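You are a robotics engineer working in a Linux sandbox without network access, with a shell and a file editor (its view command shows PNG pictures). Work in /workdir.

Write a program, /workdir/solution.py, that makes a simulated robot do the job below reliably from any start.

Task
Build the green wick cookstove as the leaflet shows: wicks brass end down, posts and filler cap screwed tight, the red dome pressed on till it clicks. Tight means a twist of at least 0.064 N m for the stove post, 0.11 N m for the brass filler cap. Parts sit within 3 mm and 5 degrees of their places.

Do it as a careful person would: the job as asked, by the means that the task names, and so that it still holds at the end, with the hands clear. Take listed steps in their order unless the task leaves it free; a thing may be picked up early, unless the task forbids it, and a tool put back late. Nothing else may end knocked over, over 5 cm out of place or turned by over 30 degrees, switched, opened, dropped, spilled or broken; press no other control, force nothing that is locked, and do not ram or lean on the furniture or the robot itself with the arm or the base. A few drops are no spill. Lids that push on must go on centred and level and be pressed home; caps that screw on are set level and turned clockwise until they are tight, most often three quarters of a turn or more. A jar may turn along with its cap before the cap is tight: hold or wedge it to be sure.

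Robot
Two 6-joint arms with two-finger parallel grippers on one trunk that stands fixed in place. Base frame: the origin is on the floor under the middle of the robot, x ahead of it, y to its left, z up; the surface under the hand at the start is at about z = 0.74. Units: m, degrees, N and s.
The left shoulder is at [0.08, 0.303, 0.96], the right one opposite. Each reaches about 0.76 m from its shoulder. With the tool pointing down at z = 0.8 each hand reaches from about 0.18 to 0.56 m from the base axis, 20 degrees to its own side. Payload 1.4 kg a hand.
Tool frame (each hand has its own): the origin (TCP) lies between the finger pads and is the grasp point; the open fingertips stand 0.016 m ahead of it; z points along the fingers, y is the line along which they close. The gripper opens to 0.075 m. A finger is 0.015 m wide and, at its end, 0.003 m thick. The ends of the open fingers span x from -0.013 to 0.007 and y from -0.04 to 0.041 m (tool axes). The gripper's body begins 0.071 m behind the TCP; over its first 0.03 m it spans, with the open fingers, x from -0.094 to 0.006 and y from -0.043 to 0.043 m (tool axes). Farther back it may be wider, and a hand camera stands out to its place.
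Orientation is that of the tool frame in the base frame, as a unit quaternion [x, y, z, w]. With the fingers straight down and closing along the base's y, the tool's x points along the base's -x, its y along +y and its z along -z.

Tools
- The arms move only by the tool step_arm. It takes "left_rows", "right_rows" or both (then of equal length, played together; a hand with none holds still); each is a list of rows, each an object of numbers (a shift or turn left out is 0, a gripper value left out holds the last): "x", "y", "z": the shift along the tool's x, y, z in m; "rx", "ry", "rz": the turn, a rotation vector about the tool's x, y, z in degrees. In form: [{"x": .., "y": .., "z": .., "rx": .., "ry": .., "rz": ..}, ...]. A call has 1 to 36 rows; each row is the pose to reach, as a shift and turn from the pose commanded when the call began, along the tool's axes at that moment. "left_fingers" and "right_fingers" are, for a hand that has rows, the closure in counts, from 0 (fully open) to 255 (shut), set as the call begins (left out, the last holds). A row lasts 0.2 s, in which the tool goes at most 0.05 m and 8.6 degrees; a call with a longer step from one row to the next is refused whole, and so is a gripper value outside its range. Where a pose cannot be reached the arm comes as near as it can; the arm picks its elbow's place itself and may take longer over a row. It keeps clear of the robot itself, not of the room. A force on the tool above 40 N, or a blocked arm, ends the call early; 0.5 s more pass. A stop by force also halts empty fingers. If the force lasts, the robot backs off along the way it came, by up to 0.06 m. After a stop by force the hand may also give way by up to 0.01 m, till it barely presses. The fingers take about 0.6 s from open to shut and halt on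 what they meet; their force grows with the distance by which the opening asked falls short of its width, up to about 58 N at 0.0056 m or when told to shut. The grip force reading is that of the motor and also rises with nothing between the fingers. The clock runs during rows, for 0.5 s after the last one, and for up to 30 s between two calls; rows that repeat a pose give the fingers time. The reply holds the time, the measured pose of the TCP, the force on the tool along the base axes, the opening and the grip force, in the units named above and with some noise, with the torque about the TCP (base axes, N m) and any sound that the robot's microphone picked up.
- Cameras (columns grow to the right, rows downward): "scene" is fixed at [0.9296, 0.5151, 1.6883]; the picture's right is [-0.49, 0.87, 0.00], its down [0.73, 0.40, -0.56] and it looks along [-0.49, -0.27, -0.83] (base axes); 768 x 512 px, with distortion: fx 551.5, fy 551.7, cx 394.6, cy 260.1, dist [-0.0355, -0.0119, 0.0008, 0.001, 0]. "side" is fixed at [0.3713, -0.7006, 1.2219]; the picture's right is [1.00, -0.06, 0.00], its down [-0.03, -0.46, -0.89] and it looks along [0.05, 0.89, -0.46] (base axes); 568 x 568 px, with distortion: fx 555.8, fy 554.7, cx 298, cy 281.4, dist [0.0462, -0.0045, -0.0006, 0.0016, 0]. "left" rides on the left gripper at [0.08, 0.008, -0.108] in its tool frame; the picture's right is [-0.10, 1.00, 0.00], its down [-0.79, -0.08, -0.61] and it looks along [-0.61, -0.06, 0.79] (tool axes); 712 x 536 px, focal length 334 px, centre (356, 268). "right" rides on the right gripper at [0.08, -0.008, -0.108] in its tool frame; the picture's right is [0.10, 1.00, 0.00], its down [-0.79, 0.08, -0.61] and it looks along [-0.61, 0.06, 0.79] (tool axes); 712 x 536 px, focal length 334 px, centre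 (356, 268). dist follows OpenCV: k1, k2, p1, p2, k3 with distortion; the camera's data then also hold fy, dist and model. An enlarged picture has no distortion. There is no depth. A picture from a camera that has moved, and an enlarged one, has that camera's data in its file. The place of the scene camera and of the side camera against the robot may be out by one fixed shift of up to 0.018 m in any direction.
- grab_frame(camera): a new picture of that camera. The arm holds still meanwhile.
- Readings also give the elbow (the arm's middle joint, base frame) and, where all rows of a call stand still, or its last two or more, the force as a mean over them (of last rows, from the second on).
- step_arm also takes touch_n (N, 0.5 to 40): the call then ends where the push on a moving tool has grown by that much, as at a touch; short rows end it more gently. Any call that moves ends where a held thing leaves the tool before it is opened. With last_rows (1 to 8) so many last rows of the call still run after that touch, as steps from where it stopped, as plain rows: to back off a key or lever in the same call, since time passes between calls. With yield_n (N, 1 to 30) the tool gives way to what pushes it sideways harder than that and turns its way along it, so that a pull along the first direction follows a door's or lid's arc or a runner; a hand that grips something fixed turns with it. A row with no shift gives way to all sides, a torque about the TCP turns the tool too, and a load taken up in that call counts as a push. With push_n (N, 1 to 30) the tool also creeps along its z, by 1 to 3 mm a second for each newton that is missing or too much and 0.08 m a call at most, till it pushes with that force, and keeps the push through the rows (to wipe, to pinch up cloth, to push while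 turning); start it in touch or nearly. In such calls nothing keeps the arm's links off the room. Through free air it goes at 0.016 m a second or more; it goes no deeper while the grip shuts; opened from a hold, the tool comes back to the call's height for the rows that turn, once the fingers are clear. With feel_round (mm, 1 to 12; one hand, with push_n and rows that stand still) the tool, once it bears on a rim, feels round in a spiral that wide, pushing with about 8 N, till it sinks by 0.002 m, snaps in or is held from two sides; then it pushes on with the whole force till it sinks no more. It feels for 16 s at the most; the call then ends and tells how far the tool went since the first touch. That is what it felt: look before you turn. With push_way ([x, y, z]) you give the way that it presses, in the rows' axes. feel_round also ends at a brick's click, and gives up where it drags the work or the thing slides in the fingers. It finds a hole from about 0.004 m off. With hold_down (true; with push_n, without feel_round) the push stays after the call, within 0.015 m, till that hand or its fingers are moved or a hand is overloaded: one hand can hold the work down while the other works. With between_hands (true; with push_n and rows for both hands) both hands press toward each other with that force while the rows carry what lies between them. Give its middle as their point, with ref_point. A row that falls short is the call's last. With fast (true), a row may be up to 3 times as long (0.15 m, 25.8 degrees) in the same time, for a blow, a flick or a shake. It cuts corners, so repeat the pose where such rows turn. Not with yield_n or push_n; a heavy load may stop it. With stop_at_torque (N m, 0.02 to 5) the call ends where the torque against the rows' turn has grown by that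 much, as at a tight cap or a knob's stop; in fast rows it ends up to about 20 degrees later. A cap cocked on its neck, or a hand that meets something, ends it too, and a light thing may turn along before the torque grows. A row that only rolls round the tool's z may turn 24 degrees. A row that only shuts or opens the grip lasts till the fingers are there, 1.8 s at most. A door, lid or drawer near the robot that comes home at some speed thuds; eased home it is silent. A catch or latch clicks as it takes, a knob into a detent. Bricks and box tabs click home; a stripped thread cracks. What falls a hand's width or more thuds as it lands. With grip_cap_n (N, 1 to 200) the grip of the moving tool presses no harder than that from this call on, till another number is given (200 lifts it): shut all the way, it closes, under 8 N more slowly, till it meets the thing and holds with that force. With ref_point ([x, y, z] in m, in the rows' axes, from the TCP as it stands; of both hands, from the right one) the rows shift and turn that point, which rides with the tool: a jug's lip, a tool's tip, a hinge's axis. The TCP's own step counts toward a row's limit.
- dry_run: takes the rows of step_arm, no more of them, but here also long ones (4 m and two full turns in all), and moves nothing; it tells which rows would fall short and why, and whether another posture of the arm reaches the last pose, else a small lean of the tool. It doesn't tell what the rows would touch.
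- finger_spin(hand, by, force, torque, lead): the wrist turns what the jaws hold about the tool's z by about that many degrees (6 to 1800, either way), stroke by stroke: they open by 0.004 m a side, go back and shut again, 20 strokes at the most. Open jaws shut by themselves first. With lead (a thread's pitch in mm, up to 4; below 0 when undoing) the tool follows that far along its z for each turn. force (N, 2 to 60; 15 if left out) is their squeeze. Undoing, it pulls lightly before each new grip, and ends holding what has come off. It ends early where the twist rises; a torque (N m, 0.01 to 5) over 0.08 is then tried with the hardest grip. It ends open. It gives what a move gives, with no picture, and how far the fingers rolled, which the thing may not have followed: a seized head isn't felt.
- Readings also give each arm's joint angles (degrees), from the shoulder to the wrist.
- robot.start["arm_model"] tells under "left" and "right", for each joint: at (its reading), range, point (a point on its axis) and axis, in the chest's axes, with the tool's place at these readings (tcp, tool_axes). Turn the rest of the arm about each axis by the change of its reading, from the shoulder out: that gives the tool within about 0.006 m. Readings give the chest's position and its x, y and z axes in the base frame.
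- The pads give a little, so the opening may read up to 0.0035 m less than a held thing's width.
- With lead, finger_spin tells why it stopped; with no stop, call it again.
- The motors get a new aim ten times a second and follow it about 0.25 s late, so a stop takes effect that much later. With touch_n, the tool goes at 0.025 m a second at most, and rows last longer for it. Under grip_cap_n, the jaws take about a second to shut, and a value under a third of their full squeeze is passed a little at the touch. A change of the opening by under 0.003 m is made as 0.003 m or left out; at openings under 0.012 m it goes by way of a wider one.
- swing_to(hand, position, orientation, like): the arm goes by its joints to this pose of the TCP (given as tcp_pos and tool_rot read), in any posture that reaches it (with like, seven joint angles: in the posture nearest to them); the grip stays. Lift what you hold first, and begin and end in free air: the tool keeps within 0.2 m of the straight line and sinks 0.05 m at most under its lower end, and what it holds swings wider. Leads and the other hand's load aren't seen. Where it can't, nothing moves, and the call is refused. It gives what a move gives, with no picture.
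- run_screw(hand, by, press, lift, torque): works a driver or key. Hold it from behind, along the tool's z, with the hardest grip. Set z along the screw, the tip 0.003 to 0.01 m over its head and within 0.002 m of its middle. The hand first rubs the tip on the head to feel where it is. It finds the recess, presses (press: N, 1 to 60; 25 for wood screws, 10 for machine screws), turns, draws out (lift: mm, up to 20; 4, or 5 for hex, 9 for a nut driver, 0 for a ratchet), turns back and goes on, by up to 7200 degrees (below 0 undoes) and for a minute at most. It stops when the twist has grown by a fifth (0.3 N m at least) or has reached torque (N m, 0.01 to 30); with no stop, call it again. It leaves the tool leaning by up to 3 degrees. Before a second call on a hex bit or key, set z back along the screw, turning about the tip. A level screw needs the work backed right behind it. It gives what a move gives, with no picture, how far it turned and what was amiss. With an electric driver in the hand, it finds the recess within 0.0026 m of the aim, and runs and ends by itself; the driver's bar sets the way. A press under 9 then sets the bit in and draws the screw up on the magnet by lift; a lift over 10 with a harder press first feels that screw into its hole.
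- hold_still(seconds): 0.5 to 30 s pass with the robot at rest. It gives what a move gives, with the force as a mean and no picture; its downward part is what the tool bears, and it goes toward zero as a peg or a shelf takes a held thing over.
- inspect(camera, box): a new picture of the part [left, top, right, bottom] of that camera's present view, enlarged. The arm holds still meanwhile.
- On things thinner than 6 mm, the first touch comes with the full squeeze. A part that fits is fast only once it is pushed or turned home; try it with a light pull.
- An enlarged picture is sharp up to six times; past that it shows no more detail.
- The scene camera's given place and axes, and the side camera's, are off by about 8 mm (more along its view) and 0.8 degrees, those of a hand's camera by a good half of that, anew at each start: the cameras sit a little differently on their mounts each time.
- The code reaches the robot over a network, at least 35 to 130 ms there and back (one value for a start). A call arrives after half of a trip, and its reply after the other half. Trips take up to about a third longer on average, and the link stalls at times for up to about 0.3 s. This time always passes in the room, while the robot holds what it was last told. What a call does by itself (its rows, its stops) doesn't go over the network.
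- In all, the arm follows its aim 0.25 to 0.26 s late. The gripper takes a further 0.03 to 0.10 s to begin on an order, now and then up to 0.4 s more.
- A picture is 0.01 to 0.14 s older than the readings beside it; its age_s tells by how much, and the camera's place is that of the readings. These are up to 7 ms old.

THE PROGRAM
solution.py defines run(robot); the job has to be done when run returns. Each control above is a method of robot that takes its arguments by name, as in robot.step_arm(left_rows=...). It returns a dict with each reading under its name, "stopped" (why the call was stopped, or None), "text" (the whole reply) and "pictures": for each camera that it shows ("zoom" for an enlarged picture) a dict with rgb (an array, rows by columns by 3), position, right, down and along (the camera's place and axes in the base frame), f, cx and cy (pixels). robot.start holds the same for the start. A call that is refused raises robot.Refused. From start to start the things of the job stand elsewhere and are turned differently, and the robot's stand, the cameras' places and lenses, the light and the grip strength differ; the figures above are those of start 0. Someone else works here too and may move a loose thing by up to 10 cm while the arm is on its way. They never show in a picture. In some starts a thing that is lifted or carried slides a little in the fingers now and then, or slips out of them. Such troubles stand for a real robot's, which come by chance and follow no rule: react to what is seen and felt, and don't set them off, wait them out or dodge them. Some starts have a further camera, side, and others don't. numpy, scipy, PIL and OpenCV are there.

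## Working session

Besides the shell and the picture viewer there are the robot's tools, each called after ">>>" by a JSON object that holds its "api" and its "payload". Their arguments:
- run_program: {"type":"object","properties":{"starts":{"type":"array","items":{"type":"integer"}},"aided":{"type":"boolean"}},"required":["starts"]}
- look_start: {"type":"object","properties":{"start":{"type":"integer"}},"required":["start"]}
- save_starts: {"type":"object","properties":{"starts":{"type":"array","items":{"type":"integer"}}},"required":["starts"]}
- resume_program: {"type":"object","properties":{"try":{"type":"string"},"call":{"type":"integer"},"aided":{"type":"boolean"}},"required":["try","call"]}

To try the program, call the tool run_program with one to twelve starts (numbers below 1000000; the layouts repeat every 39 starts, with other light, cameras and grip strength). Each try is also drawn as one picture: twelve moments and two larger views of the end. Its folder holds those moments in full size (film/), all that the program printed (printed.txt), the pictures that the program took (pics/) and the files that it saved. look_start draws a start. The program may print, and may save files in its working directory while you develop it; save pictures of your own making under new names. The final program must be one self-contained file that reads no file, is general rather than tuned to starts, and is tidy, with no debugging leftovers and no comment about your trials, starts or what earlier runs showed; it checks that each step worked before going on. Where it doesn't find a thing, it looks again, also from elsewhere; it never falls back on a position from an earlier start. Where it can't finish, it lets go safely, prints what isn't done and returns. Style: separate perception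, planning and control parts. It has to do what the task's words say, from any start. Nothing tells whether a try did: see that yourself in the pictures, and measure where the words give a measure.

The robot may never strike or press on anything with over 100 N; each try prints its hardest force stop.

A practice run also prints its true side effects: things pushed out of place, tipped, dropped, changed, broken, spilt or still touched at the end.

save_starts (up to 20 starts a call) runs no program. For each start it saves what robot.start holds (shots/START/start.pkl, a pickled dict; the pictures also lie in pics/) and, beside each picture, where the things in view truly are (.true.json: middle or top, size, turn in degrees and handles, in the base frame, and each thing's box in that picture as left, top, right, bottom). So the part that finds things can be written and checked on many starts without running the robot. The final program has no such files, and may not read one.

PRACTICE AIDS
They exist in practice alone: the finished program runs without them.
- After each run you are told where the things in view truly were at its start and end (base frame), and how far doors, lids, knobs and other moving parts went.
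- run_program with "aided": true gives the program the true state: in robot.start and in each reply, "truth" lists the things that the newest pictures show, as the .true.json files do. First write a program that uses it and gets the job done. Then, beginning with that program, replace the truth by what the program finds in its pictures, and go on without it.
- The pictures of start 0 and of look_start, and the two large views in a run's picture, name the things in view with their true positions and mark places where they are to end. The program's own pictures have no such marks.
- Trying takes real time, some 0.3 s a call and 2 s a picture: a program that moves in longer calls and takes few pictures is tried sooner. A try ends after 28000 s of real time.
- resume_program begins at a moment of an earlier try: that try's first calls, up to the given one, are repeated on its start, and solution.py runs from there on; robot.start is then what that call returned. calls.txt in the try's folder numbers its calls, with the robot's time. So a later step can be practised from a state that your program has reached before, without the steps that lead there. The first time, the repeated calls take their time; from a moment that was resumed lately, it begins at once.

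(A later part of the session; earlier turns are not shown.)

```bash
cd /workdir && cat src/room.py src/planning.py src/arm.py
```

```text
from finding import *
import itertools


def balls_along(corners, radius, gap):
    """Balls (x, y, z, radius) along a chain of corners, all in mm."""
    corners = np.array(corners, float)
    points = [np.linspace(a, b, int(np.linalg.norm(b - a) / gap) + 2) for a, b in zip(corners, corners[1:])]
    return np.c_[np.concatenate(points), np.full(sum(map(len, points)), radius)] * MM


@lru_cache(maxsize=None)
def finger_balls(width):
    """Balls that outline the fingers, in the tool's axes, for an opening in whole mm."""
    chains = [([(7, 0, -13), (7, 0, 16), (-5, 0, 16), (-15, 0, 6), (-28, 0, -13)], 3), ([(7, 6.5, -13), (7, 2, 16), (-5, 2, 16), (-28, 4, -13)], 3),
              ([(7, 0, -13), (7, 0, -66)], 7), ([(7, 6.5, -13), (7, 16, -35), (7, 34, -66)], 7),
              ([(-28, 2, -13), (-36, 2, -25), (-80, 5, -66)], 7), ([(-10, 6, -13), (-20, 13, -35), (-45, 28, -66)], 7)]
    one = np.concatenate([balls_along(corners, 0, gap) for corners, gap in chains]) + [0, width * MM / 2, 0, 0]
    return np.r_[one, one * [1, -1, 1, 1]]


def body_balls():
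    """Balls that outline the gripper's rail, motor and camera, in the tool's axes."""
    chains = [balls_along([(-2, -62, z), (-2, 62, z), (-86, 45, z), (-86, -45, z), (-2, -62, z)], 9, 12) for z in (-74, -93)]
    chains += [balls_along([(-44, 0, -95), (-44, 0, -170)], 34, 20), balls_along([(-10, 0, -128), (80, 0, -128)], 12, 14)]
    return np.concatenate(chains + [balls_along([(90, -8, -121), (90, 8, -121)], 24, 20)])


BODY_BALLS = body_balls()
TRUNK = [bulk(0, 820, 895, (35, 0), half=(125, 425)), bulk(45, 895, 1800, (-40, 0))] + [bulk(62, 895, 1020, (60, y)) for y in (-300, 300)]


def carry_balls(t, balls):
    return np.c_[apply(t, balls[:, :3]), balls[:, 3]]


@lru_cache(maxsize=None)
def skin(model):
    """Balls that outline a thing, in its own axes."""
    rings = []
    for x, y, half_x, half_y, _, radius, low, high, turn in model.bulks:
        count = 4 * int(radius / 0.0064 + 1)
        around = np.array([polar(1, a) for a in (np.arange(count) + 0.5) * 360 / count])
        outline = (around * radius + np.sign(around) * (half_x, half_y)) @ rot([0, 0, turn])[:2, :2].T + (x, y)
        rings += [np.c_[outline, np.full(len(outline), z), np.zeros(len(outline))] for z in np.linspace(low, high, int((high - low) / 0.02) + 2)]
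    return np.concatenate(rings)


def outline(thing):
    return apply(thing.pose, skin(thing.model)[:, :3])


def arm_balls(kin, t, width):
    """Balls that outline the hand, the wrist and the forearm when the tool is at t."""
    elbow, pitch, yaw = kin.frames(kin.inverse(t)[0])[0][2:5]
    links = np.r_[np.linspace(elbow, pitch, 7), np.linspace(pitch, yaw, 3)]
    return np.r_[carry_balls(t, np.r_[finger_balls(int(np.ceil(width / MM))), BODY_BALLS]), np.c_[links, np.full(len(links), 0.045)]]


def bulks_at(model, t):
    """The room that a thing takes when it stands upright at pose t."""
    bulks = model.bulks.copy()
    bulks[:, :2] = apply(t, np.c_[bulks[:, :2], np.zeros(len(bulks))])[:, :2]
    bulks[:, 6:8] += t[2, 3]
    bulks[:, 8] += np.radians(bearing(t[:3, 0]))
    return bulks


class Room:
    """The table and whatever stands on it."""
    FAR = 0.05

    def __init__(self, many):
        self.bulks = np.concatenate([np.zeros((0, 9))] + list(many))
        self.extent = np.hypot(self.bulks[:, 2], self.bulks[:, 3]) + self.bulks[:, 5]

    def plus(self, *many):
        return Room([self.bulks, *many])

    def clearance(self, balls, table=True):
        low, high = (balls[:, :3] - balls[:, 3:]).min(axis=0) - self.FAR, (balls[:, :3] + balls[:, 3:]).max(axis=0) + self.FAR
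        near = np.all((self.bulks[:, :2] + self.extent[:, None] > low[:2]) & (self.bulks[:, :2] - self.extent[:, None] < high[:2]), axis=1)
        least = min(self.FAR, low[2] + self.FAR - TABLE) if table else self.FAR
        bulks = self.bulks[near & (self.bulks[:, 7] > low[2])]
        balls = balls[balls[:, 2] - balls[:, 3] < bulks[:, 7].max(initial=0) + self.FAR]
        if len(balls) == 0:
            return least
        x, y, half_x, half_y, bore, radius, floor, top, turn = bulks.T[:, :, None]
        dx, dy, c, s = balls[:, 0] - x, balls[:, 1] - y, np.cos(turn), np.sin(turn)
        out = np.hypot(np.maximum(np.abs(c * dx + s * dy) - half_x, 0), np.maximum(np.abs(c * dy - s * dx) - half_y, 0))
        side, over = np.maximum(out - radius, bore - out), np.maximum(floor - balls[:, 2], balls[:, 2] - top)
        distance = np.hypot(np.maximum(side, 0), np.maximum(over, 0)) + np.minimum(np.maximum(side, over), 0)
        return min(least, (distance - balls[:, 3]).min())


class Mover:
    """An arm as the planner sees it: its opening and the balls of what it carries, in the tool's axes."""
    CRUISE = 0.125

    def __init__(self, kin, error, width, load=None):
        self.kin, self.error, self.width, self.load = kin, error, width, load

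    def stretch(self, t, margin=3.0):
        """How much more the arm could stretch at this pose (m); below 0 where it cannot take the pose."""
        q, slack = self.kin.inverse(t)
        q, camera = q - self.error, apply(t, CAMERA)
        inside = np.all(q > self.kin.LOW + margin) and np.all(q < self.kin.HIGH - margin) and abs(q[0]) < 100 and q[2] < 150
        clear_of_trunk = np.linalg.norm((camera - self.kin.base)[:2]) > 0.1 + margin / 100 and camera[0] > 0.09 + margin / 50
        return slack if inside and clear_of_trunk else -1.0

    def clearance(self, room, t):
        least = room.clearance(arm_balls(self.kin, t, self.width))
        return least if self.load is None else min(least, room.clearance(carry_balls(t, self.load)))

    def passes(self, room, poses, gap, slack=0.001):
        return all(self.stretch(t) > slack for t in poses) and all(self.clearance(room, t) > gap for t in poses)

    def sweep(self, a, b):
        """Poses from a to b that swing round the shoulder."""
        spoke_a, spoke_b = a[:3, 3] - self.kin.base, b[:3, 3] - self.kin.base
        about = lambda degrees: pose(self.kin.base) @ pose(axes=rot_z(degrees)) @ pose(-self.kin.base)
        swing = wrap(bearing(spoke_b) - bearing(spoke_a))
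        back = about(-swing) @ b
        count = int(max(np.linalg.norm(spoke_b - spoke_a) / 0.02, np.degrees(np.linalg.norm(offset(a, back)[3:])) / 5)) + 1
        return [about(swing * share) @ blend(a, back, share) for share in np.arange(1, count + 1) / count]

    def drawn_in(self, t, height, pull):
        """The pose lifted to that height and drawn toward the shoulder, at least by pull and as far as reach demands."""
        inward = unit((self.kin.base - t[:3, 3]) * [1, 1, 0])
        poses = [pose(inward * d) @ raised(t, max(0.0, height - t[2, 3])) for d in pull + np.arange(0, 0.2, 0.01)]
        t = next((p for p in poses if self.kin.inverse(p)[1] > 0.008), poses[0])
        bent = max(0.0, self.kin.inverse(t)[0][3] - 78) * (self.load is None)
        return t @ pose(axes=rot([0, -np.radians(bent), 0]))

    def column(self, t, height):
        """The highest pose within reach straight above t, up to that height."""
        rises = itertools.takewhile(lambda h: self.stretch(raised(t, h)) > 0.004, np.arange(0.005, height - t[2, 3], 0.005))
        return raised(t, max(rises, default=0.0))

    def route(self, room, start, goal):
        """Poses that lead from start to goal clear of everything, or None."""
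        ends = [(t[:3, 3], self.clearance(room, t)) for t in (start, goal)]
        if ends[1][1] <= 0:
            return None
        heights = min(start[2, 3], goal[2, 3]) + np.arange(0, 0.32, 0.03)
        if np.linalg.norm((goal - start)[:2, 3]) > 0.06:
            cruise = TABLE + self.CRUISE + (0 if self.load is None else -np.min(self.load[:, :3] @ goal[2, :3]))
            heights = sorted(heights, key=lambda h: h - cruise if h > cruise else 1 + cruise - h)
        for gap, pull in itertools.product((0.015, 0.006), (0.0, 0.06, 0.14)):
            needed = lambda t: min(gap, *(least - 0.001 + 0.1 * np.linalg.norm(t[:3, 3] - at) for at, least in ends))
            for height in heights:
                stops = [start, self.column(start, height), self.drawn_in(start, height, pull),
                         self.drawn_in(goal, height, pull), self.column(goal, height), goal]
                poses = [t for a, b in zip(stops, stops[1:]) if not np.allclose(a, b) for t in self.sweep(a, b)] or [goal]
                if all(self.stretch(t, 0) > 0 for t in poses) and all(self.clearance(room, t) >= needed(t) for t in poses):
                    return poses
        return None

    def vantages(self, room, point, distance, lean=25, veer=0):
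        """Tool poses whose camera shows the point in front of the fingers, those nearest to the wish first."""
        toward = bearing(point - self.kin.base)
        wishes = itertools.product(distance * np.array([1, 1.2, 1.45, 1.8, 2.3]), range(-5, 66, 10), range(-90, 91, 15), (20, 12, 28))
        cost = lambda w: abs(np.log(w[0] / distance)) * 3 + abs(w[1] - lean) / 25 + abs(w[2] - veer) / 35 + abs(w[3] - 20) / 12
        for far, leaning, veering, early in sorted(wishes, key=cost):
            axes = tool_axes(toward + veering, leaning)
            ray = tool_axes(toward + veering, leaning + CAMERA_PITCH - early)[:, 2]
            t = pose(point - far * ray - axes @ CAMERA, axes)
            if self.passes(room, [t], 0.025, 0.006):
                yield t
from room import *


def turned(t, degrees):
    """The pose turned about its own upright axis."""
    return t @ pose(axes=rot_z(degrees))


class Grip:
    """How a part is taken (mm, N). Each spot is a point of the part that comes to lie at the pad's point, and the fingers'
    heading there. The part looks the same after any of the turns."""

    def __init__(self, spots, thickness, opening, force, pad=(0, 0, 0), turns=range(0, 360, 10)):
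        self.spots, self.force, self.turns = spots, force, turns
        self.thickness, self.opening, self.pad = thickness * MM, opening * MM, np.array(pad) * MM

    def holds(self, lean):
        """The tool's poses in the part's axes."""
        return [pose(np.array(point) * MM - axes @ self.pad, axes) for *point, heading in self.spots for axes in [tool_axes(heading, lean)]]


TIP, PAD = (1.5, 0, 10), (0, 0, 6)
GRIPS = {DOME: Grip([(0, 0, 11.5, 0)], 21, 34, 58, TIP),
         CAP: Grip([(0, 0, 11.5, 0)], 28.2, 37, 30, TIP),
         WICK: Grip([(0, 0, 62, 0)], 7.8, 20, 15, PAD),
         INNER: Grip([(0, 0, 57, 0)], 57.4, 70, 20, PAD),
         SPREADER: Grip([(0, 0, 21.5, 0)], 13.8, 28, 25, TIP),
         OUTER: Grip([(0, side * 46, 70, 0) for side in (1, -1)], 2.5, 14, 40, PAD),
         POST: Grip([(0, 0, height, 0) for height in (100, 125)], 14, 26, 50),
         SHIELD: Grip([(0, side * 59.2, 85, 0) for side in (1, -1)], 2.5, 14, 40, PAD),
         RING: Grip([(*polar(54, FINS[0]), 15, FINS[0] + way) for way in (0, 180)], 4.6, 22, 58, TIP, (0, 120, 240))}


class Seat:
    """A place for a part's foot, on a thing or on the table. Counted from there (mm), the part comes to rest at the height rest,
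    meets the seat's mouth at the height depth and is free to go sideways at the height rise. It has that much play."""

    def __init__(self, parent, local, rest=0.0, depth=0.0, rise=30.0, play=2.0):
        self.parent, self.local = parent, local
        self.rest, self.depth, self.rise, self.play = np.array([rest, depth, rise, play]) * MM

    @property
    def pose(self):
        return self.local if self.parent is None else self.parent.pose @ self.local

    def turn(self, t):
        """How far a part at pose t is turned against the seat."""
        return bearing((inv(self.pose) @ t)[:3, 0])

    def miss(self, t):
        """How far a part at pose t is off the axis and above the seat (m), and how much it tilts (degrees)."""
        d = inv(self.pose) @ t
        return np.hypot(*d[:2, 3]), d[2, 3], np.degrees(np.arccos(min(1.0, d[2, 2])))


# For each part in the leaflet's order: its places on the tank, their height, and rest, depth, rise and play of its seats.
ASSEMBLY = {DOME: ([PEG], 55.3, (3.0, 9, 26, 0.3)),
            CAP: ([NECK], 55.5, (4.0, 11.7, 30, 0.3)),
            WICK: (TUBES, 55, (0, 46, 66, 0.3)),
            INNER: ([(0, 0)], 95, (0, 30, 48, 1.5)),
            SPREADER: ([(0, 0)], 152, (0, 8, 26, 1.5)),
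            OUTER: ([(0, 0)], 95, (0, 30, 98, 1.5)),
            POST: (STUDS, 55.3, (2.6, 11.7, 31, 0.3)),
            SHIELD: ([(0, 0)], 95, (0, 6, 128, 1.0)),
            RING: ([(0, 0)], 197.3, (0, 14, 32, 1.0))}
# For the parts that are screwed on: the twist that counts as tight (N m) and about how far they turn till then (degrees).
THREADS = {CAP: (0.11, 750), POST: (0.064, 1100)}


def seats_on(tank, model):
    places, height, measures = ASSEMBLY[model]
    return [Seat(tank, pose(np.r_[at, height] * MM), *measures) for at in places]


class Reach:
    """Judges where one arm can hold things, among what stands in the room. Costs are infinite for what cannot be done."""
    BEST_LEAN = 17

    def __init__(self, kin, error, room):
        self.kin, self.error, self.room = kin, error, room

    def strain(self, t, rise):
        """The cost of the arm's posture at t and that much above it."""
        mover = Mover(self.kin, self.error, 0)
        slack = min(mover.stretch(t), mover.stretch(raised(t, rise)))
        if slack < 0.003:
            return np.inf
        q = self.kin.inverse(t)[0]
        return (0.012 / slack) ** 2 / 4 + (q[5] / 55) ** 2 + (q[4] / 40) ** 2

    def crowding(self, t, rise, opening):
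        """The cost of what stands near the hand at t and on its way up from there."""
        mover = Mover(self.kin, self.error, opening)
        if mover.clearance(self.room, t) < 0.5 * MM:
            return np.inf
        least = min(mover.clearance(self.room, raised(t, h)) for h in np.arange(0.005, rise + 0.02, 0.02))
        return np.inf if least < 1.5 * MM else (4 * MM / least) ** 2

    def best(self, poses, rise, opening):
        """The least cost among the poses, and that pose."""
        best = np.inf, None
        for strain, t in sorted(((self.strain(t, rise), t) for t in poses), key=lambda option: option[0]):
            if strain >= best[0]:
                break
            best = min(best, (strain + self.crowding(t, rise, opening), t), key=lambda option: option[0])
        return best

    def at(self, part, hold, grip, rise):
        """The least cost of having that hold on a part at that pose, and the tool's pose."""
        return self.best([turned(part, turn) @ hold for turn in grip.turns], rise, grip.opening)

    def carry(self, grip, stations):
        """The cheapest hold that serves at all stations (a part's pose and the rise from it): the cost and the tool's poses."""
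        best = np.inf, None
        for lean in sorted(range(0, 56, 4), key=lambda lean: abs(lean - self.BEST_LEAN)):
            for hold in grip.holds(lean):
                cost, poses = ((lean - self.BEST_LEAN) / 18) ** 2, []
                for part, rise in stations:
                    more, t = self.at(part, hold, grip, rise) if cost < best[0] else (np.inf, None)
                    cost, poses = cost + more, poses + [t]
                best = min(best, (cost, poses), key=lambda option: option[0])
        return best

    def stroke(self, part, hold, opening, most=120):
        """The widest turn about a standing part's axis that the hold allows: the turns at its start and at its clockwise end."""
        turns = np.arange(-120, 121, 5) + wrap(bearing(part[:3, 3] - self.kin.base) + 90 - bearing((part @ hold)[:3, 1]))
        free = [self.strain(t, 0.005) < 5 and self.crowding(t, 0, opening) < 2 for turn in turns for t in [turned(part, turn) @ hold]]
        runs = [list(run) for ok, run in itertools.groupby(range(len(turns)), free.__getitem__) if ok]
        run = turns[max(runs, key=len)] if runs else turns[:1]
        spare = max(0, run[-1] - run[0] - most) / 2
        return run[-1] - spare, run[0] + spare

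    def twist(self, part, grip):
        """The best hold for screwing a standing part: its cost, the hold, and the turns at the start and the end of a stroke."""
        options = [(lean / 2 + end - start, hold, start, end) for lean in range(14, 52, 5) for hold in grip.holds(lean)
                   for start, end in [self.stroke(part, hold, grip.opening)]]
        return min(options, key=lambda option: option[0] + 1e3 * (option[2] - option[3] < 20))
from planning import *


class Trouble(Exception):
    """A step cannot be done as things stand."""


class Arm:
    """Moves one arm. Poses are where the tool truly is, as far as that is known, unless they are called commands."""
    OPEN = 0.075
    STIFFNESS = np.array([300.0, 240.0, 200.0, 35.0, 14.0, 9.0])

    def __init__(self, robot, side, belief):
        self.robot, self.side, self.belief, self.kin = robot, side, belief, Kinematics(side)
        self.mount = self.kin.camera_mount()
        start = Picture(robot.start['pictures'][side]).given @ inv(self.mount)
        hanging = pose(start[:3, 3], tool_axes(0, 0))
        self.command = hanging if np.linalg.norm(offset(start, hanging)) < np.radians(1.5) else start
        self.tool = belief.enrol(Tool(self.kin, self.kin.inverse(start)[0]), np.diag(np.r_[Tool.LASTING, Tool.PASSING] ** 2))
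        self.camera = belief.enrol(Frame(self.mount, self.tool), spread(4.5, 0.4))
        self.load = self.watching = None
        self.take(robot.start)

    def take(self, reply):
        value = lambda name: reply[f'{self.side}_{name}']
        self.reads(pose(value('tcp_pos'), self.kin.forward(self.kin.from_readings(value('joint angles')))[:3, :3]))
        self.width, self.force, self.torque = value('grip_width'), np.array(value('wrist_force')), np.array(value('ft_torque'))
        self.stopped, self.text = reply.get('stopped'), reply.get('text', '')

    def reads(self, t):
        self.read = t
        self.belief.moved(self.tool, self.kin.inverse(t)[0])

    @property
    def pose(self):
        return self.tool.pose

    def mover(self, width=None, load=None):
        return Mover(self.kin, self.tool.lasting, self.width if width is None else width, load)

    def as_read(self, t):
        """The pose that the readings give when the tool truly is at t."""
        return self.kin.forward(self.kin.inverse(t)[0] - self.tool.error)

    def play(self, commands, opening=None, **options):
        """One call that takes the tool through these commands. Tells whether it ran to its end."""
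        steps = [offset(self.command, t) * [1, 1, 1, *np.degrees([1, 1, 1])] for t in commands]
        options[f'{self.side}_rows'] = [dict(zip(('x', 'y', 'z', 'rx', 'ry', 'rz'), map(float, step))) for step in steps]
        if opening is not None:
            options[f'{self.side}_fingers'] = int(round(255 * (1 - min(opening, self.OPEN) / self.OPEN)))
        self.take(self.robot.step_arm(**options))
        whole = not self.stopped and 'out of reach' not in self.text
        self.command = commands[-1] if whole else self.read
        if self.load is not None and not self.holds(self.load):
            raise Trouble(f'the {self.load.model.name} slipped out of the fingers')
        return whole

    def holds(self, part):
        """Whether the fingers stand as far apart as they do on that part."""
        thickness = GRIPS[part.model].thickness
        return max(thickness / 2, thickness - 0.005) < self.width < thickness + 0.003

    def follow(self, commands, pace=0.046, swing=8.2, rest=0, opening=None, **options):
        """Goes along the commands in rows of at most that many metres and degrees."""
        stops = [self.command] + list(commands)
        steps = [offset(a, b) for a, b in zip(stops, stops[1:])]
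        marks = np.cumsum([0] + [max(np.linalg.norm(s[:3]) / pace, np.degrees(np.linalg.norm(s[3:])) / swing, 1e-6) for s in steps])
        count = int(np.ceil(marks[-1]))
        places = np.interp(marks[-1] * np.arange(1, count + 1) / count, marks, np.arange(len(stops)))
        rows = [blend(stops[k], stops[k + 1], place - k) for place in places for k in [min(int(place), len(steps) - 1)]] + stops[-1:] * rest
        return all(self.play(rows[k:k + 36], opening, **options) for k in range(0, len(rows), 36))

    def go(self, *targets, **options):
        return self.follow([self.as_read(t) for t in targets], **options)

    def shift(self, a, b):
        """The command that moves the joints as they differ between poses a and b."""
        q = [self.kin.inverse(t)[0] for t in (self.command, a, b)]
        return self.kin.forward(q[0] + q[2] - q[1])

    def creep(self, aim, target, pace=0.004, **options):
        """Goes on from the last aim to the target and makes up most of what it fell short by."""
        start = blend(aim, self.pose, 0.65)
        return self.follow([self.shift(start, blend(start, target, share)) for share in (0.25, 0.5, 0.75, 1)], pace, **options)

    def descend(self, drop, *plumbs, pace=0.006):
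        """Goes down by drop and meanwhile most of the way to each of the plumbs, which are poses at the present height."""
        now = self.pose
        stops = [blend(now, plumb, 0.65) for plumb in plumbs]
        return self.follow([self.shift(now, raised(t, -drop * (k + 1) / len(stops))) for k, t in enumerate(stops)], pace)

    def lift(self, height, pace=0.01):
        """Goes straight up by that much, or as far as the arm reaches."""
        return self.creep(self.pose, self.mover().column(self.pose, self.pose[2, 3] + height + 0.003), pace)

    def settle(self, target, point=(0, 0, 0), within=0.5 * MM, tries=8):
        """Works the tool against the joints' friction till that point of it is where the target has it."""
        for _ in range(tries):
            miss = apply(target, point) - apply(self.pose, point)
            if np.hypot(*miss[:2]) < within and abs(miss[2]) < 2 * within:
                return True
            self.play([blend(self.command, self.shift(self.pose, target), 0.8)])
        return False

    def loaded(self, t, point, force):
        """The command under which the tool, held at t, puts that force on a point in the base frame."""
        q = self.kin.inverse(t)[0]
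        points, axes, _ = self.kin.frames(q)
        return self.kin.forward(q - self.tool.error + np.degrees(np.cross(axes, point - points) @ force / self.STIFFNESS))

    def shut(self, force):
        self.play([self.command] * 4, 0.0, grip_cap_n=force)

    def open(self, opening):
        self.load = None
        self.play([self.command], opening, grip_cap_n=200)

    def picture(self, box=None):
        """The hand camera's picture, or that part of it enlarged."""
        if box is None:
            picture = Picture(self.robot.grab_frame(camera=self.side)['pictures'][self.side])
        else:
            picture = Picture(self.robot.inspect(camera=self.side, box=[int(v) for v in box])['pictures']['zoom'])
        self.reads(picture.given @ inv(self.mount))
        return picture
```

```bash
cd /workdir && cat src/eyes.py src/work.py src/job.py
```

```text
from arm import *

ROAM = (np.array([0.15, -0.6]), np.array([0.92, 0.88]))
STANDING = spread([6, 6, 0.5], [0.1, 0.1, 3])
HELD = spread([1.0, 1.5, 1.0], [1.5, 2.5, 1.5])


def leeway(thing):
    """How much a thing may have moved without notice: on the table, in the fingers or in its seat."""
    if thing.parent is None:
        return spread([2, 2, 0.02], [0.01, 0.01, 1.2])
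    if isinstance(thing.parent, Tool):
        about = carry(inv(thing.local))
        return about @ HELD @ about.T
    return spread(1, [1, 1, 0.6])


def cube(middle, half):
    return middle + half * np.r_[np.eye(3), -np.eye(3)]


def fit_floor(t, model):
    """The error that stays in any fit: a little every way, and more along the line of sight."""
    ray = inv(t)[:3, 3]
    return spread(0.05, 0.04) + block_diag(np.outer(ray, ray) * (0.06 * MM / max(model.radius, model.height / 2)) ** 2, np.zeros((3, 3)))


class Eyes:
    """Takes pictures with the hand cameras, finds things in them and keeps the belief up to date."""

    def __init__(self, robot, belief, arms):
        self.robot, self.belief, self.arms, self.things = robot, belief, arms, []
        self.lenses = {arm: Picture(robot.start['pictures'][arm.side]) for arm in arms}

    def add(self, model, local, covariance, parent=None):
        thing = self.belief.enrol(Thing(model, local, parent), covariance)
        self.things.append(thing)
        return thing

    def view(self, arm, points=None):
        """A picture from the hand camera, enlarged round those points if they are given."""
        box, lens = None, self.lenses[arm]
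        if points is not None:
            pixels = np.clip(lens.pixels(apply(inv(arm.camera.pose), points)), 0, lens.size)
            low, high = pixels.min(axis=0) - 10, pixels.max(axis=0) + 10
            half = lens.size / 2 * max(1 / 5, *((high - low) / lens.size))
            if half[0] < 0.4 * lens.size[0]:
                middle = np.clip((low + high) / 2, half, lens.size - half)
                box = np.r_[middle - half, middle + half]
        picture = arm.picture(box)
        back = inv(arm.camera.pose)
        return View(picture, arm.camera.pose, [(hand_solids(round(a.width / MM)), back @ a.pose) for a in self.arms
                                               if a is arm or apply(back @ a.pose, (0, 0, -0.05))[2] > 0.12], arm.camera)

    def screens(self, view, model, t, apart=()):
        """The bodies that may hide a thing at pose t, in the camera's axes."""
        back = inv(view.camera)
        spot = lambda m, p: (apply(back @ p, m.middle), np.hypot(m.radius, m.height / 2))
        middle, size = spot(model, t)

        def in_line(other):
            at, reach = spot(other.model, other.pose)
            share = np.clip(at @ middle / (middle @ middle), 0, 1)
            return np.linalg.norm(at - share * middle) < reach + share * size

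        return view.screens + [(o.model.solids, back @ o.pose) for o in self.things if o not in apart and in_line(o)]

    def fit(self, view, thing, more=0.0):
        t, covariance = self.belief.relative(thing, view.frame)
        return match(view.picture, thing.model.solids, t, covariance + more + spread(0.3, 0.1), self.screens(view, thing.model, thing.pose, [thing]))

    def observe(self, views, thing, widely=False):
        """Measures the thing in pictures just taken, if need be farther round its place. Returns the best fit."""
        fits = [self.fit(view, thing) for view in views]
        best = max(fits, key=lambda fit: fit.score)
        if widely and best.score < 0.7:
            wide, view = max(((self.fit(view, thing, 16 * leeway(thing)), view) for view in views), key=lambda pair: pair[0].score)
            if wide.score > max(GOOD_FIT, best.score) + 0.1:
                debug('WIDE', thing.model.name, round(best.score, 2))
                debug('observe', thing, view, wide)
                self.belief.loosen(thing, 16 * leeway(thing))
                self.belief.sight(view.frame, thing, wide, fit_floor(wide.pose, thing.model))
                best, views = wide, [other for other in views if other is not view]
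                fits = [self.fit(other, thing) for other in views]
        for view, fit in zip(views, fits):
            debug('observe', thing, view, fit)
            if fit.good:
                self.belief.sight(view.frame, thing, fit, fit_floor(fit.pose, thing.model))
        return best

    def look(self, arms, things, points=None, widely=()):
        """Measures the things with each arm's camera, enlarging those points or else the things. Returns their best fits."""
        points = np.concatenate([outline(thing) for thing in things]) if points is None else points
        views = [self.view(arm, points) for arm in arms]
        return {thing: self.observe(views, thing, thing in widely) for thing in things}

    def observe_fingers(self, view, arm):
        """Measures where the camera sits on the hand from the outline of the wide open fingers."""
        t, covariance = self.belief.relative(arm.tool, arm.camera)
        fit = match(view.picture, finger_outlines(arm.OPEN), t, covariance + spread(0.5, 0.2))
        debug('fingers', None, view, fit)
        if fit.score > 0.7:
            self.belief.sight(arm.camera, arm.tool, fit, spread(0.4, 0.5))
        return fit.score > 0.7

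    def appraise(self, view, model, t, covariance, apart=()):
        """The score and the base frame pose of the best fit near t, with the thing's turn worked out."""
        others = self.screens(view, model, t, apart)
        fit = match(view.picture, model.body + stock_solids(model), inv(view.camera) @ t, covariance, others)
        if model.details and fit.score > 0.3:
            turns = best_turns(view.picture, model.details, fit.pose, range(0, 360 if model is TANK else 120, 3), others + [(model.body, fit.pose)])
            fit = max((match(view.picture, model.solids, fit.pose @ pose(axes=rot_z(turn)), spread(2, [0.5, 0.5, 2]), others) for turn in turns[:2]),
                      key=lambda f: f.score)
        return fit.score * min(1.0, fit.count / 14), view.camera @ fit.pose

    def search(self, views, model, low=ROAM[0], high=ROAM[1], apart=(), covariance=spread([5, 5, 3], [0.5, 0.5, 3])):
        """Where on the table the pictures show such a thing, or None. Places that other things take are passed over."""
        taken = Room(bulks_at(o.model, o.pose) for o in self.things if o not in apart)
        core = skin(model) * [0.7, 0.7, 1, 1]
        offers = sorted(((likeness, t, view) for view in views for likeness, t in propose(view, MARKS[model], low, high)
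                         if likeness > 0.15 and taken.clearance(carry_balls(t, core), table=False) > 0), key=lambda offer: -offer[0])
        rated = [(score * likeness ** 0.5, score, t) for likeness, start, view in offers[:5] for score, t in [self.appraise(view, model, start, covariance, apart)]]
        debug('search', model, offers[:5], rated)
        merit, score, t = max(rated, key=lambda r: r[0], default=(0, 0, None))
        return pose([t[0, 3], t[1, 3], TABLE], rot_z(bearing(t[:3, 0]))) if score > GOOD_FIT and merit > 0.3 else None
from eyes import *


class Cell:
    """The robot at its table: moves the arms clear of all that is known, and looks for things."""
    LOOSE = (SHIELD, RING, WICK_BLOCK, POST_BLOCK, OUTER, INNER, SPREADER, DOME, CAP)
    LOOKOUTS = [np.array([x, y, TABLE]) for x in (0.38, 0.64) for y in (-0.35, -0.05, 0.25, 0.55)]

    def __init__(self, robot):
        self.robot, self.belief = robot, Belief()
        self.arms = [Arm(robot, side, self.belief) for side in ('left', 'right')]
        self.eyes = Eyes(robot, self.belief, self.arms)
        self.tank, self.surveyed = None, False

    def partner(self, arm):
        return self.arms[arm is self.arms[0]]

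    def things(self, model):
        return [thing for thing in self.eyes.things if thing.model is model]

    def room(self, apart=(), arm=None):
        """All that stands on the table but those things, and for an arm the other arm."""
        many = [bulks_at(o.model, o.pose) for o in self.eyes.things if o not in apart and not any(o is a.load for a in self.arms)]
        many.append(TRUNK)
        if not self.surveyed:
            many.append([bulk(0, 0, 1e3 * TABLE + 170, (550, 150), half=(350, 800))])
        if arm is not None:
            other = self.partner(arm)
            balls = arm_balls(other.kin, other.pose, other.width)[::6] / MM
            many.append([bulk(r + 30, z - r - 30, 2e3, (x, y)) for x, y, z, r in balls])
        return Room(many)

    def mover(self, arm, width=None):
        return arm.mover(width, None if arm.load is None else carry_balls(arm.load.local, skin(arm.load.model)))

    def reach(self, arm, apart):
        return Reach(arm.kin, arm.tool.lasting, self.room(apart))

    def visit(self, arm, goals, opening=None):
        """Takes the hand to the first of the goals that there is a way to. Tells whether there was one."""
        mover, room = self.mover(arm, max(arm.width, opening or 0)), self.room(arm=arm)
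        for poses in filter(None, (mover.route(room, arm.pose, goal) for goal in goals)):
            arm.watching = None
            if arm.go(*poses, opening=opening):
                arm.command = blend(arm.command, arm.read, 0.2)
                return True
            debug('arm', 'STOPPED', arm, poses[-1])
            if arm.stopped:
                raise Trouble(f'the {arm.side} arm met something')
        return False

    def travel(self, arm, goal, opening=None):
        """Takes the hand to the goal, if need be after parking the other arm."""
        if not (self.visit(arm, [goal], opening) or self.park(self.partner(arm)) and self.visit(arm, [goal], opening)):
            debug('travel', arm, goal, None, self)
            raise Trouble(f'there is no way for the {arm.side} arm')

    def park(self, arm):
        side = arm.kin.sign
        return self.visit(arm, [pose([0.27, 0.56 * side, z], tool_axes(45 * side, 30)) for z in (1.06, 1.1)])

    def face(self, arm, point, distance, **wish):
        """Takes the hand to where its camera shows the point."""
        return self.visit(arm, itertools.islice(self.mover(arm).vantages(self.room(arm=arm), point, distance, **wish), 6))

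    def onlookers(self, arm, point):
        """The arm and, if it can be brought to watch the point from the side, its partner."""
        partner = self.partner(arm)
        if partner.watching is None or np.linalg.norm(partner.watching - point) > 0.08:
            partner.watching = point if self.face(partner, point, 0.32, lean=35) else None
        return [arm] if partner.watching is None else [arm, partner]

    def overview(self, arm, stands):
        """Pictures of the table from high up, each with the joint angles it was taken at."""
        shots = []
        for x, y, z, heading, lean in stands:
            goal = pose([x, y * arm.kin.sign, z], tool_axes(heading * arm.kin.sign, lean))
            if self.visit(arm, [goal]) or self.park(self.partner(arm)) and self.visit(arm, [goal]):
                shots.append((self.eyes.view(arm), arm, arm.tool.q))
        return shots

    def learn_arm(self, arm):
        """Looks at the tank from several sides, which tells the errors of the arm's joints."""
        tank, seen, fingers = self.tank, 0, False
        for distance, lean, veer in ((0.26, 20, 0), (0.22, 15, 60), (0.30, 45, 15), (0.22, 15, -60), (0.34, 5, 0), (0.26, 35, -30), (0.26, 35, 30)):
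            if seen < 4 and self.face(arm, apply(tank.pose, TANK.middle), distance, lean=lean, veer=veer):
                view = self.eyes.view(arm)
                fingers = fingers or self.eyes.observe_fingers(view, arm)
                if seen == 0 and arm is self.arms[0]:
                    score, t = self.eyes.appraise(view, TANK, tank.pose, spread(20, 2.5), [tank])
                    tank.correct(np.radians([0, 0, 0, 0, 0, wrap(bearing(t[:3, 0]) - bearing(tank.pose[:3, 0]))]))
                seen += self.eyes.observe([view], tank).good
        if seen < 3:
            raise Trouble('the tank does not show clearly')

    def enrol(self, model, place):
        """Takes note of a thing on the table and of the parts that stand in it."""
        thing = self.eyes.add(model, place, STANDING)
        part, holes = STOCK.get(model, (None, ()))
        for at in holes:
            seat = Seat(thing, pose(np.r_[at, HOLE_FLOOR] * MM), depth=28, rise=52, play=0.4)
            self.eyes.add(part, seat.local, spread([0.4, 0.4, 0.2], [0.6, 0.6, 0.1]), thing).seat = seat

    def survey(self):
        """Finds the tank, learns both arms on it and then finds all the parts."""
        left, right = self.arms
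        shots = self.overview(right, [(0.32, 0.14, 1.02, -10, 7), (0.38, 0.22, 1.08, -10, 26)])
        self.park(right)
        shots += self.overview(left, [(0.32, 0.48, 1.02, 10, 7), (0.40, 0.42, 1.08, 5, 26), (0.34, 0.16, 1.02, -10, 9)])
        place = self.eyes.search([view for view, _, _ in shots], TANK, covariance=spread(15, 2.5))
        if place is None:
            place = self.hunt(TANK, self.LOOKOUTS, covariance=spread(15, 2.5))
        self.tank = self.eyes.add(TANK, place, spread([25, 25, 0.5], [0.1, 0.1, 5]))
        self.learn_arm(left)
        self.park(left)
        self.learn_arm(right)
        for view, arm, q in shots:
            view.camera = arm.kin.forward(q + arm.tool.lasting) @ arm.camera.local
        for model in self.LOOSE:
            place = self.eyes.search([view for view, _, _ in shots], model)
            if place is not None:
                self.enrol(model, place)
        for model in self.LOOSE:
            if not self.things(model):
                self.enrol(model, self.hunt(model, self.LOOKOUTS))
        self.surveyed = True

    def hunt(self, model, spots, **options):
        """Looks at one spot of the table after another till it finds such a thing. Returns its pose."""
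        for spot in spots:
            for arm in sorted(self.arms, key=lambda arm: (arm.load is not None, np.linalg.norm(spot - arm.kin.base))):
                if self.face(arm, spot, 0.38, lean=20) or self.park(self.partner(arm)) and self.face(arm, spot, 0.38, lean=20):
                    place = self.eyes.search([self.eyes.view(arm)], model, spot[:2] - 0.22, spot[:2] + 0.22, **options)
                    if place is not None:
                        return place
        raise Trouble(f'the {model.name} is not to be seen')

    def find_again(self, thing):
        """Looks for a thing that is not where it was: round that place first, then all over the table."""
        last = np.r_[thing.pose[:2, 3], TABLE]
        place = self.hunt(thing.model, [last] + sorted(self.LOOKOUTS, key=lambda spot: np.linalg.norm(spot - last)),
                          apart=[o for o in self.eyes.things if o.rides_on(thing)])
        if thing.model in STOCK and place[:3, 0] @ thing.pose[:3, 0] < 0:
            place = turned(place, 180)
        debug('FOUND AGAIN', thing.model.name, place[:2, 3] * 1e3, last[:2] * 1e3)
        self.belief.reset(thing, place, None, STANDING)
        thing.seat = None
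from fitter import *


class Job:
    """Builds the stove in the leaflet's order."""

    def __init__(self, robot):
        self.cell = Cell(robot)
        self.fitter = Fitter(self.cell)
        self.done = []

    def next_pair(self, model):
        """The next part of that kind and its seat: the part nearest to the arm on its side, and the seat farthest from it."""
        tank = self.cell.tank
        parts = [part for part in self.cell.things(model) if part not in self.done]
        seats = [seat for seat in seats_on(tank, model)
                 if not any(part.model is model and np.allclose(part.seat.local, seat.local) for part in self.done)]
        shoulder = min((arm.kin.base for arm in self.cell.arms), key=lambda base: np.linalg.norm(base - parts[0].pose[:3, 3]))
        away = lambda frame: np.linalg.norm((frame.pose[:3, 3] - shoulder)[:2])
        return min(parts, key=away), max(seats, key=away)

    def to_do(self):
        every = [model for model, (places, _, _) in ASSEMBLY.items() for _ in places]
        return every[len(self.done):]

    def assemble(self):
        for model in self.to_do():
            debug('checkpoint', model.name, self)
            part, seat = self.next_pair(model)
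            self.fitter.fit(part, seat)
            self.done.append(part)
            debug('truth', model.name)

    def run(self):
        try:
            self.cell.survey()
            self.assemble()
        except Trouble as trouble:
            print(f'Stopped because {trouble}. Not done:', ', '.join(model.name for model in self.to_do()))
        for arm in self.cell.arms:
            self.cell.park(arm)


def run(robot):
    Job(robot).run()
```

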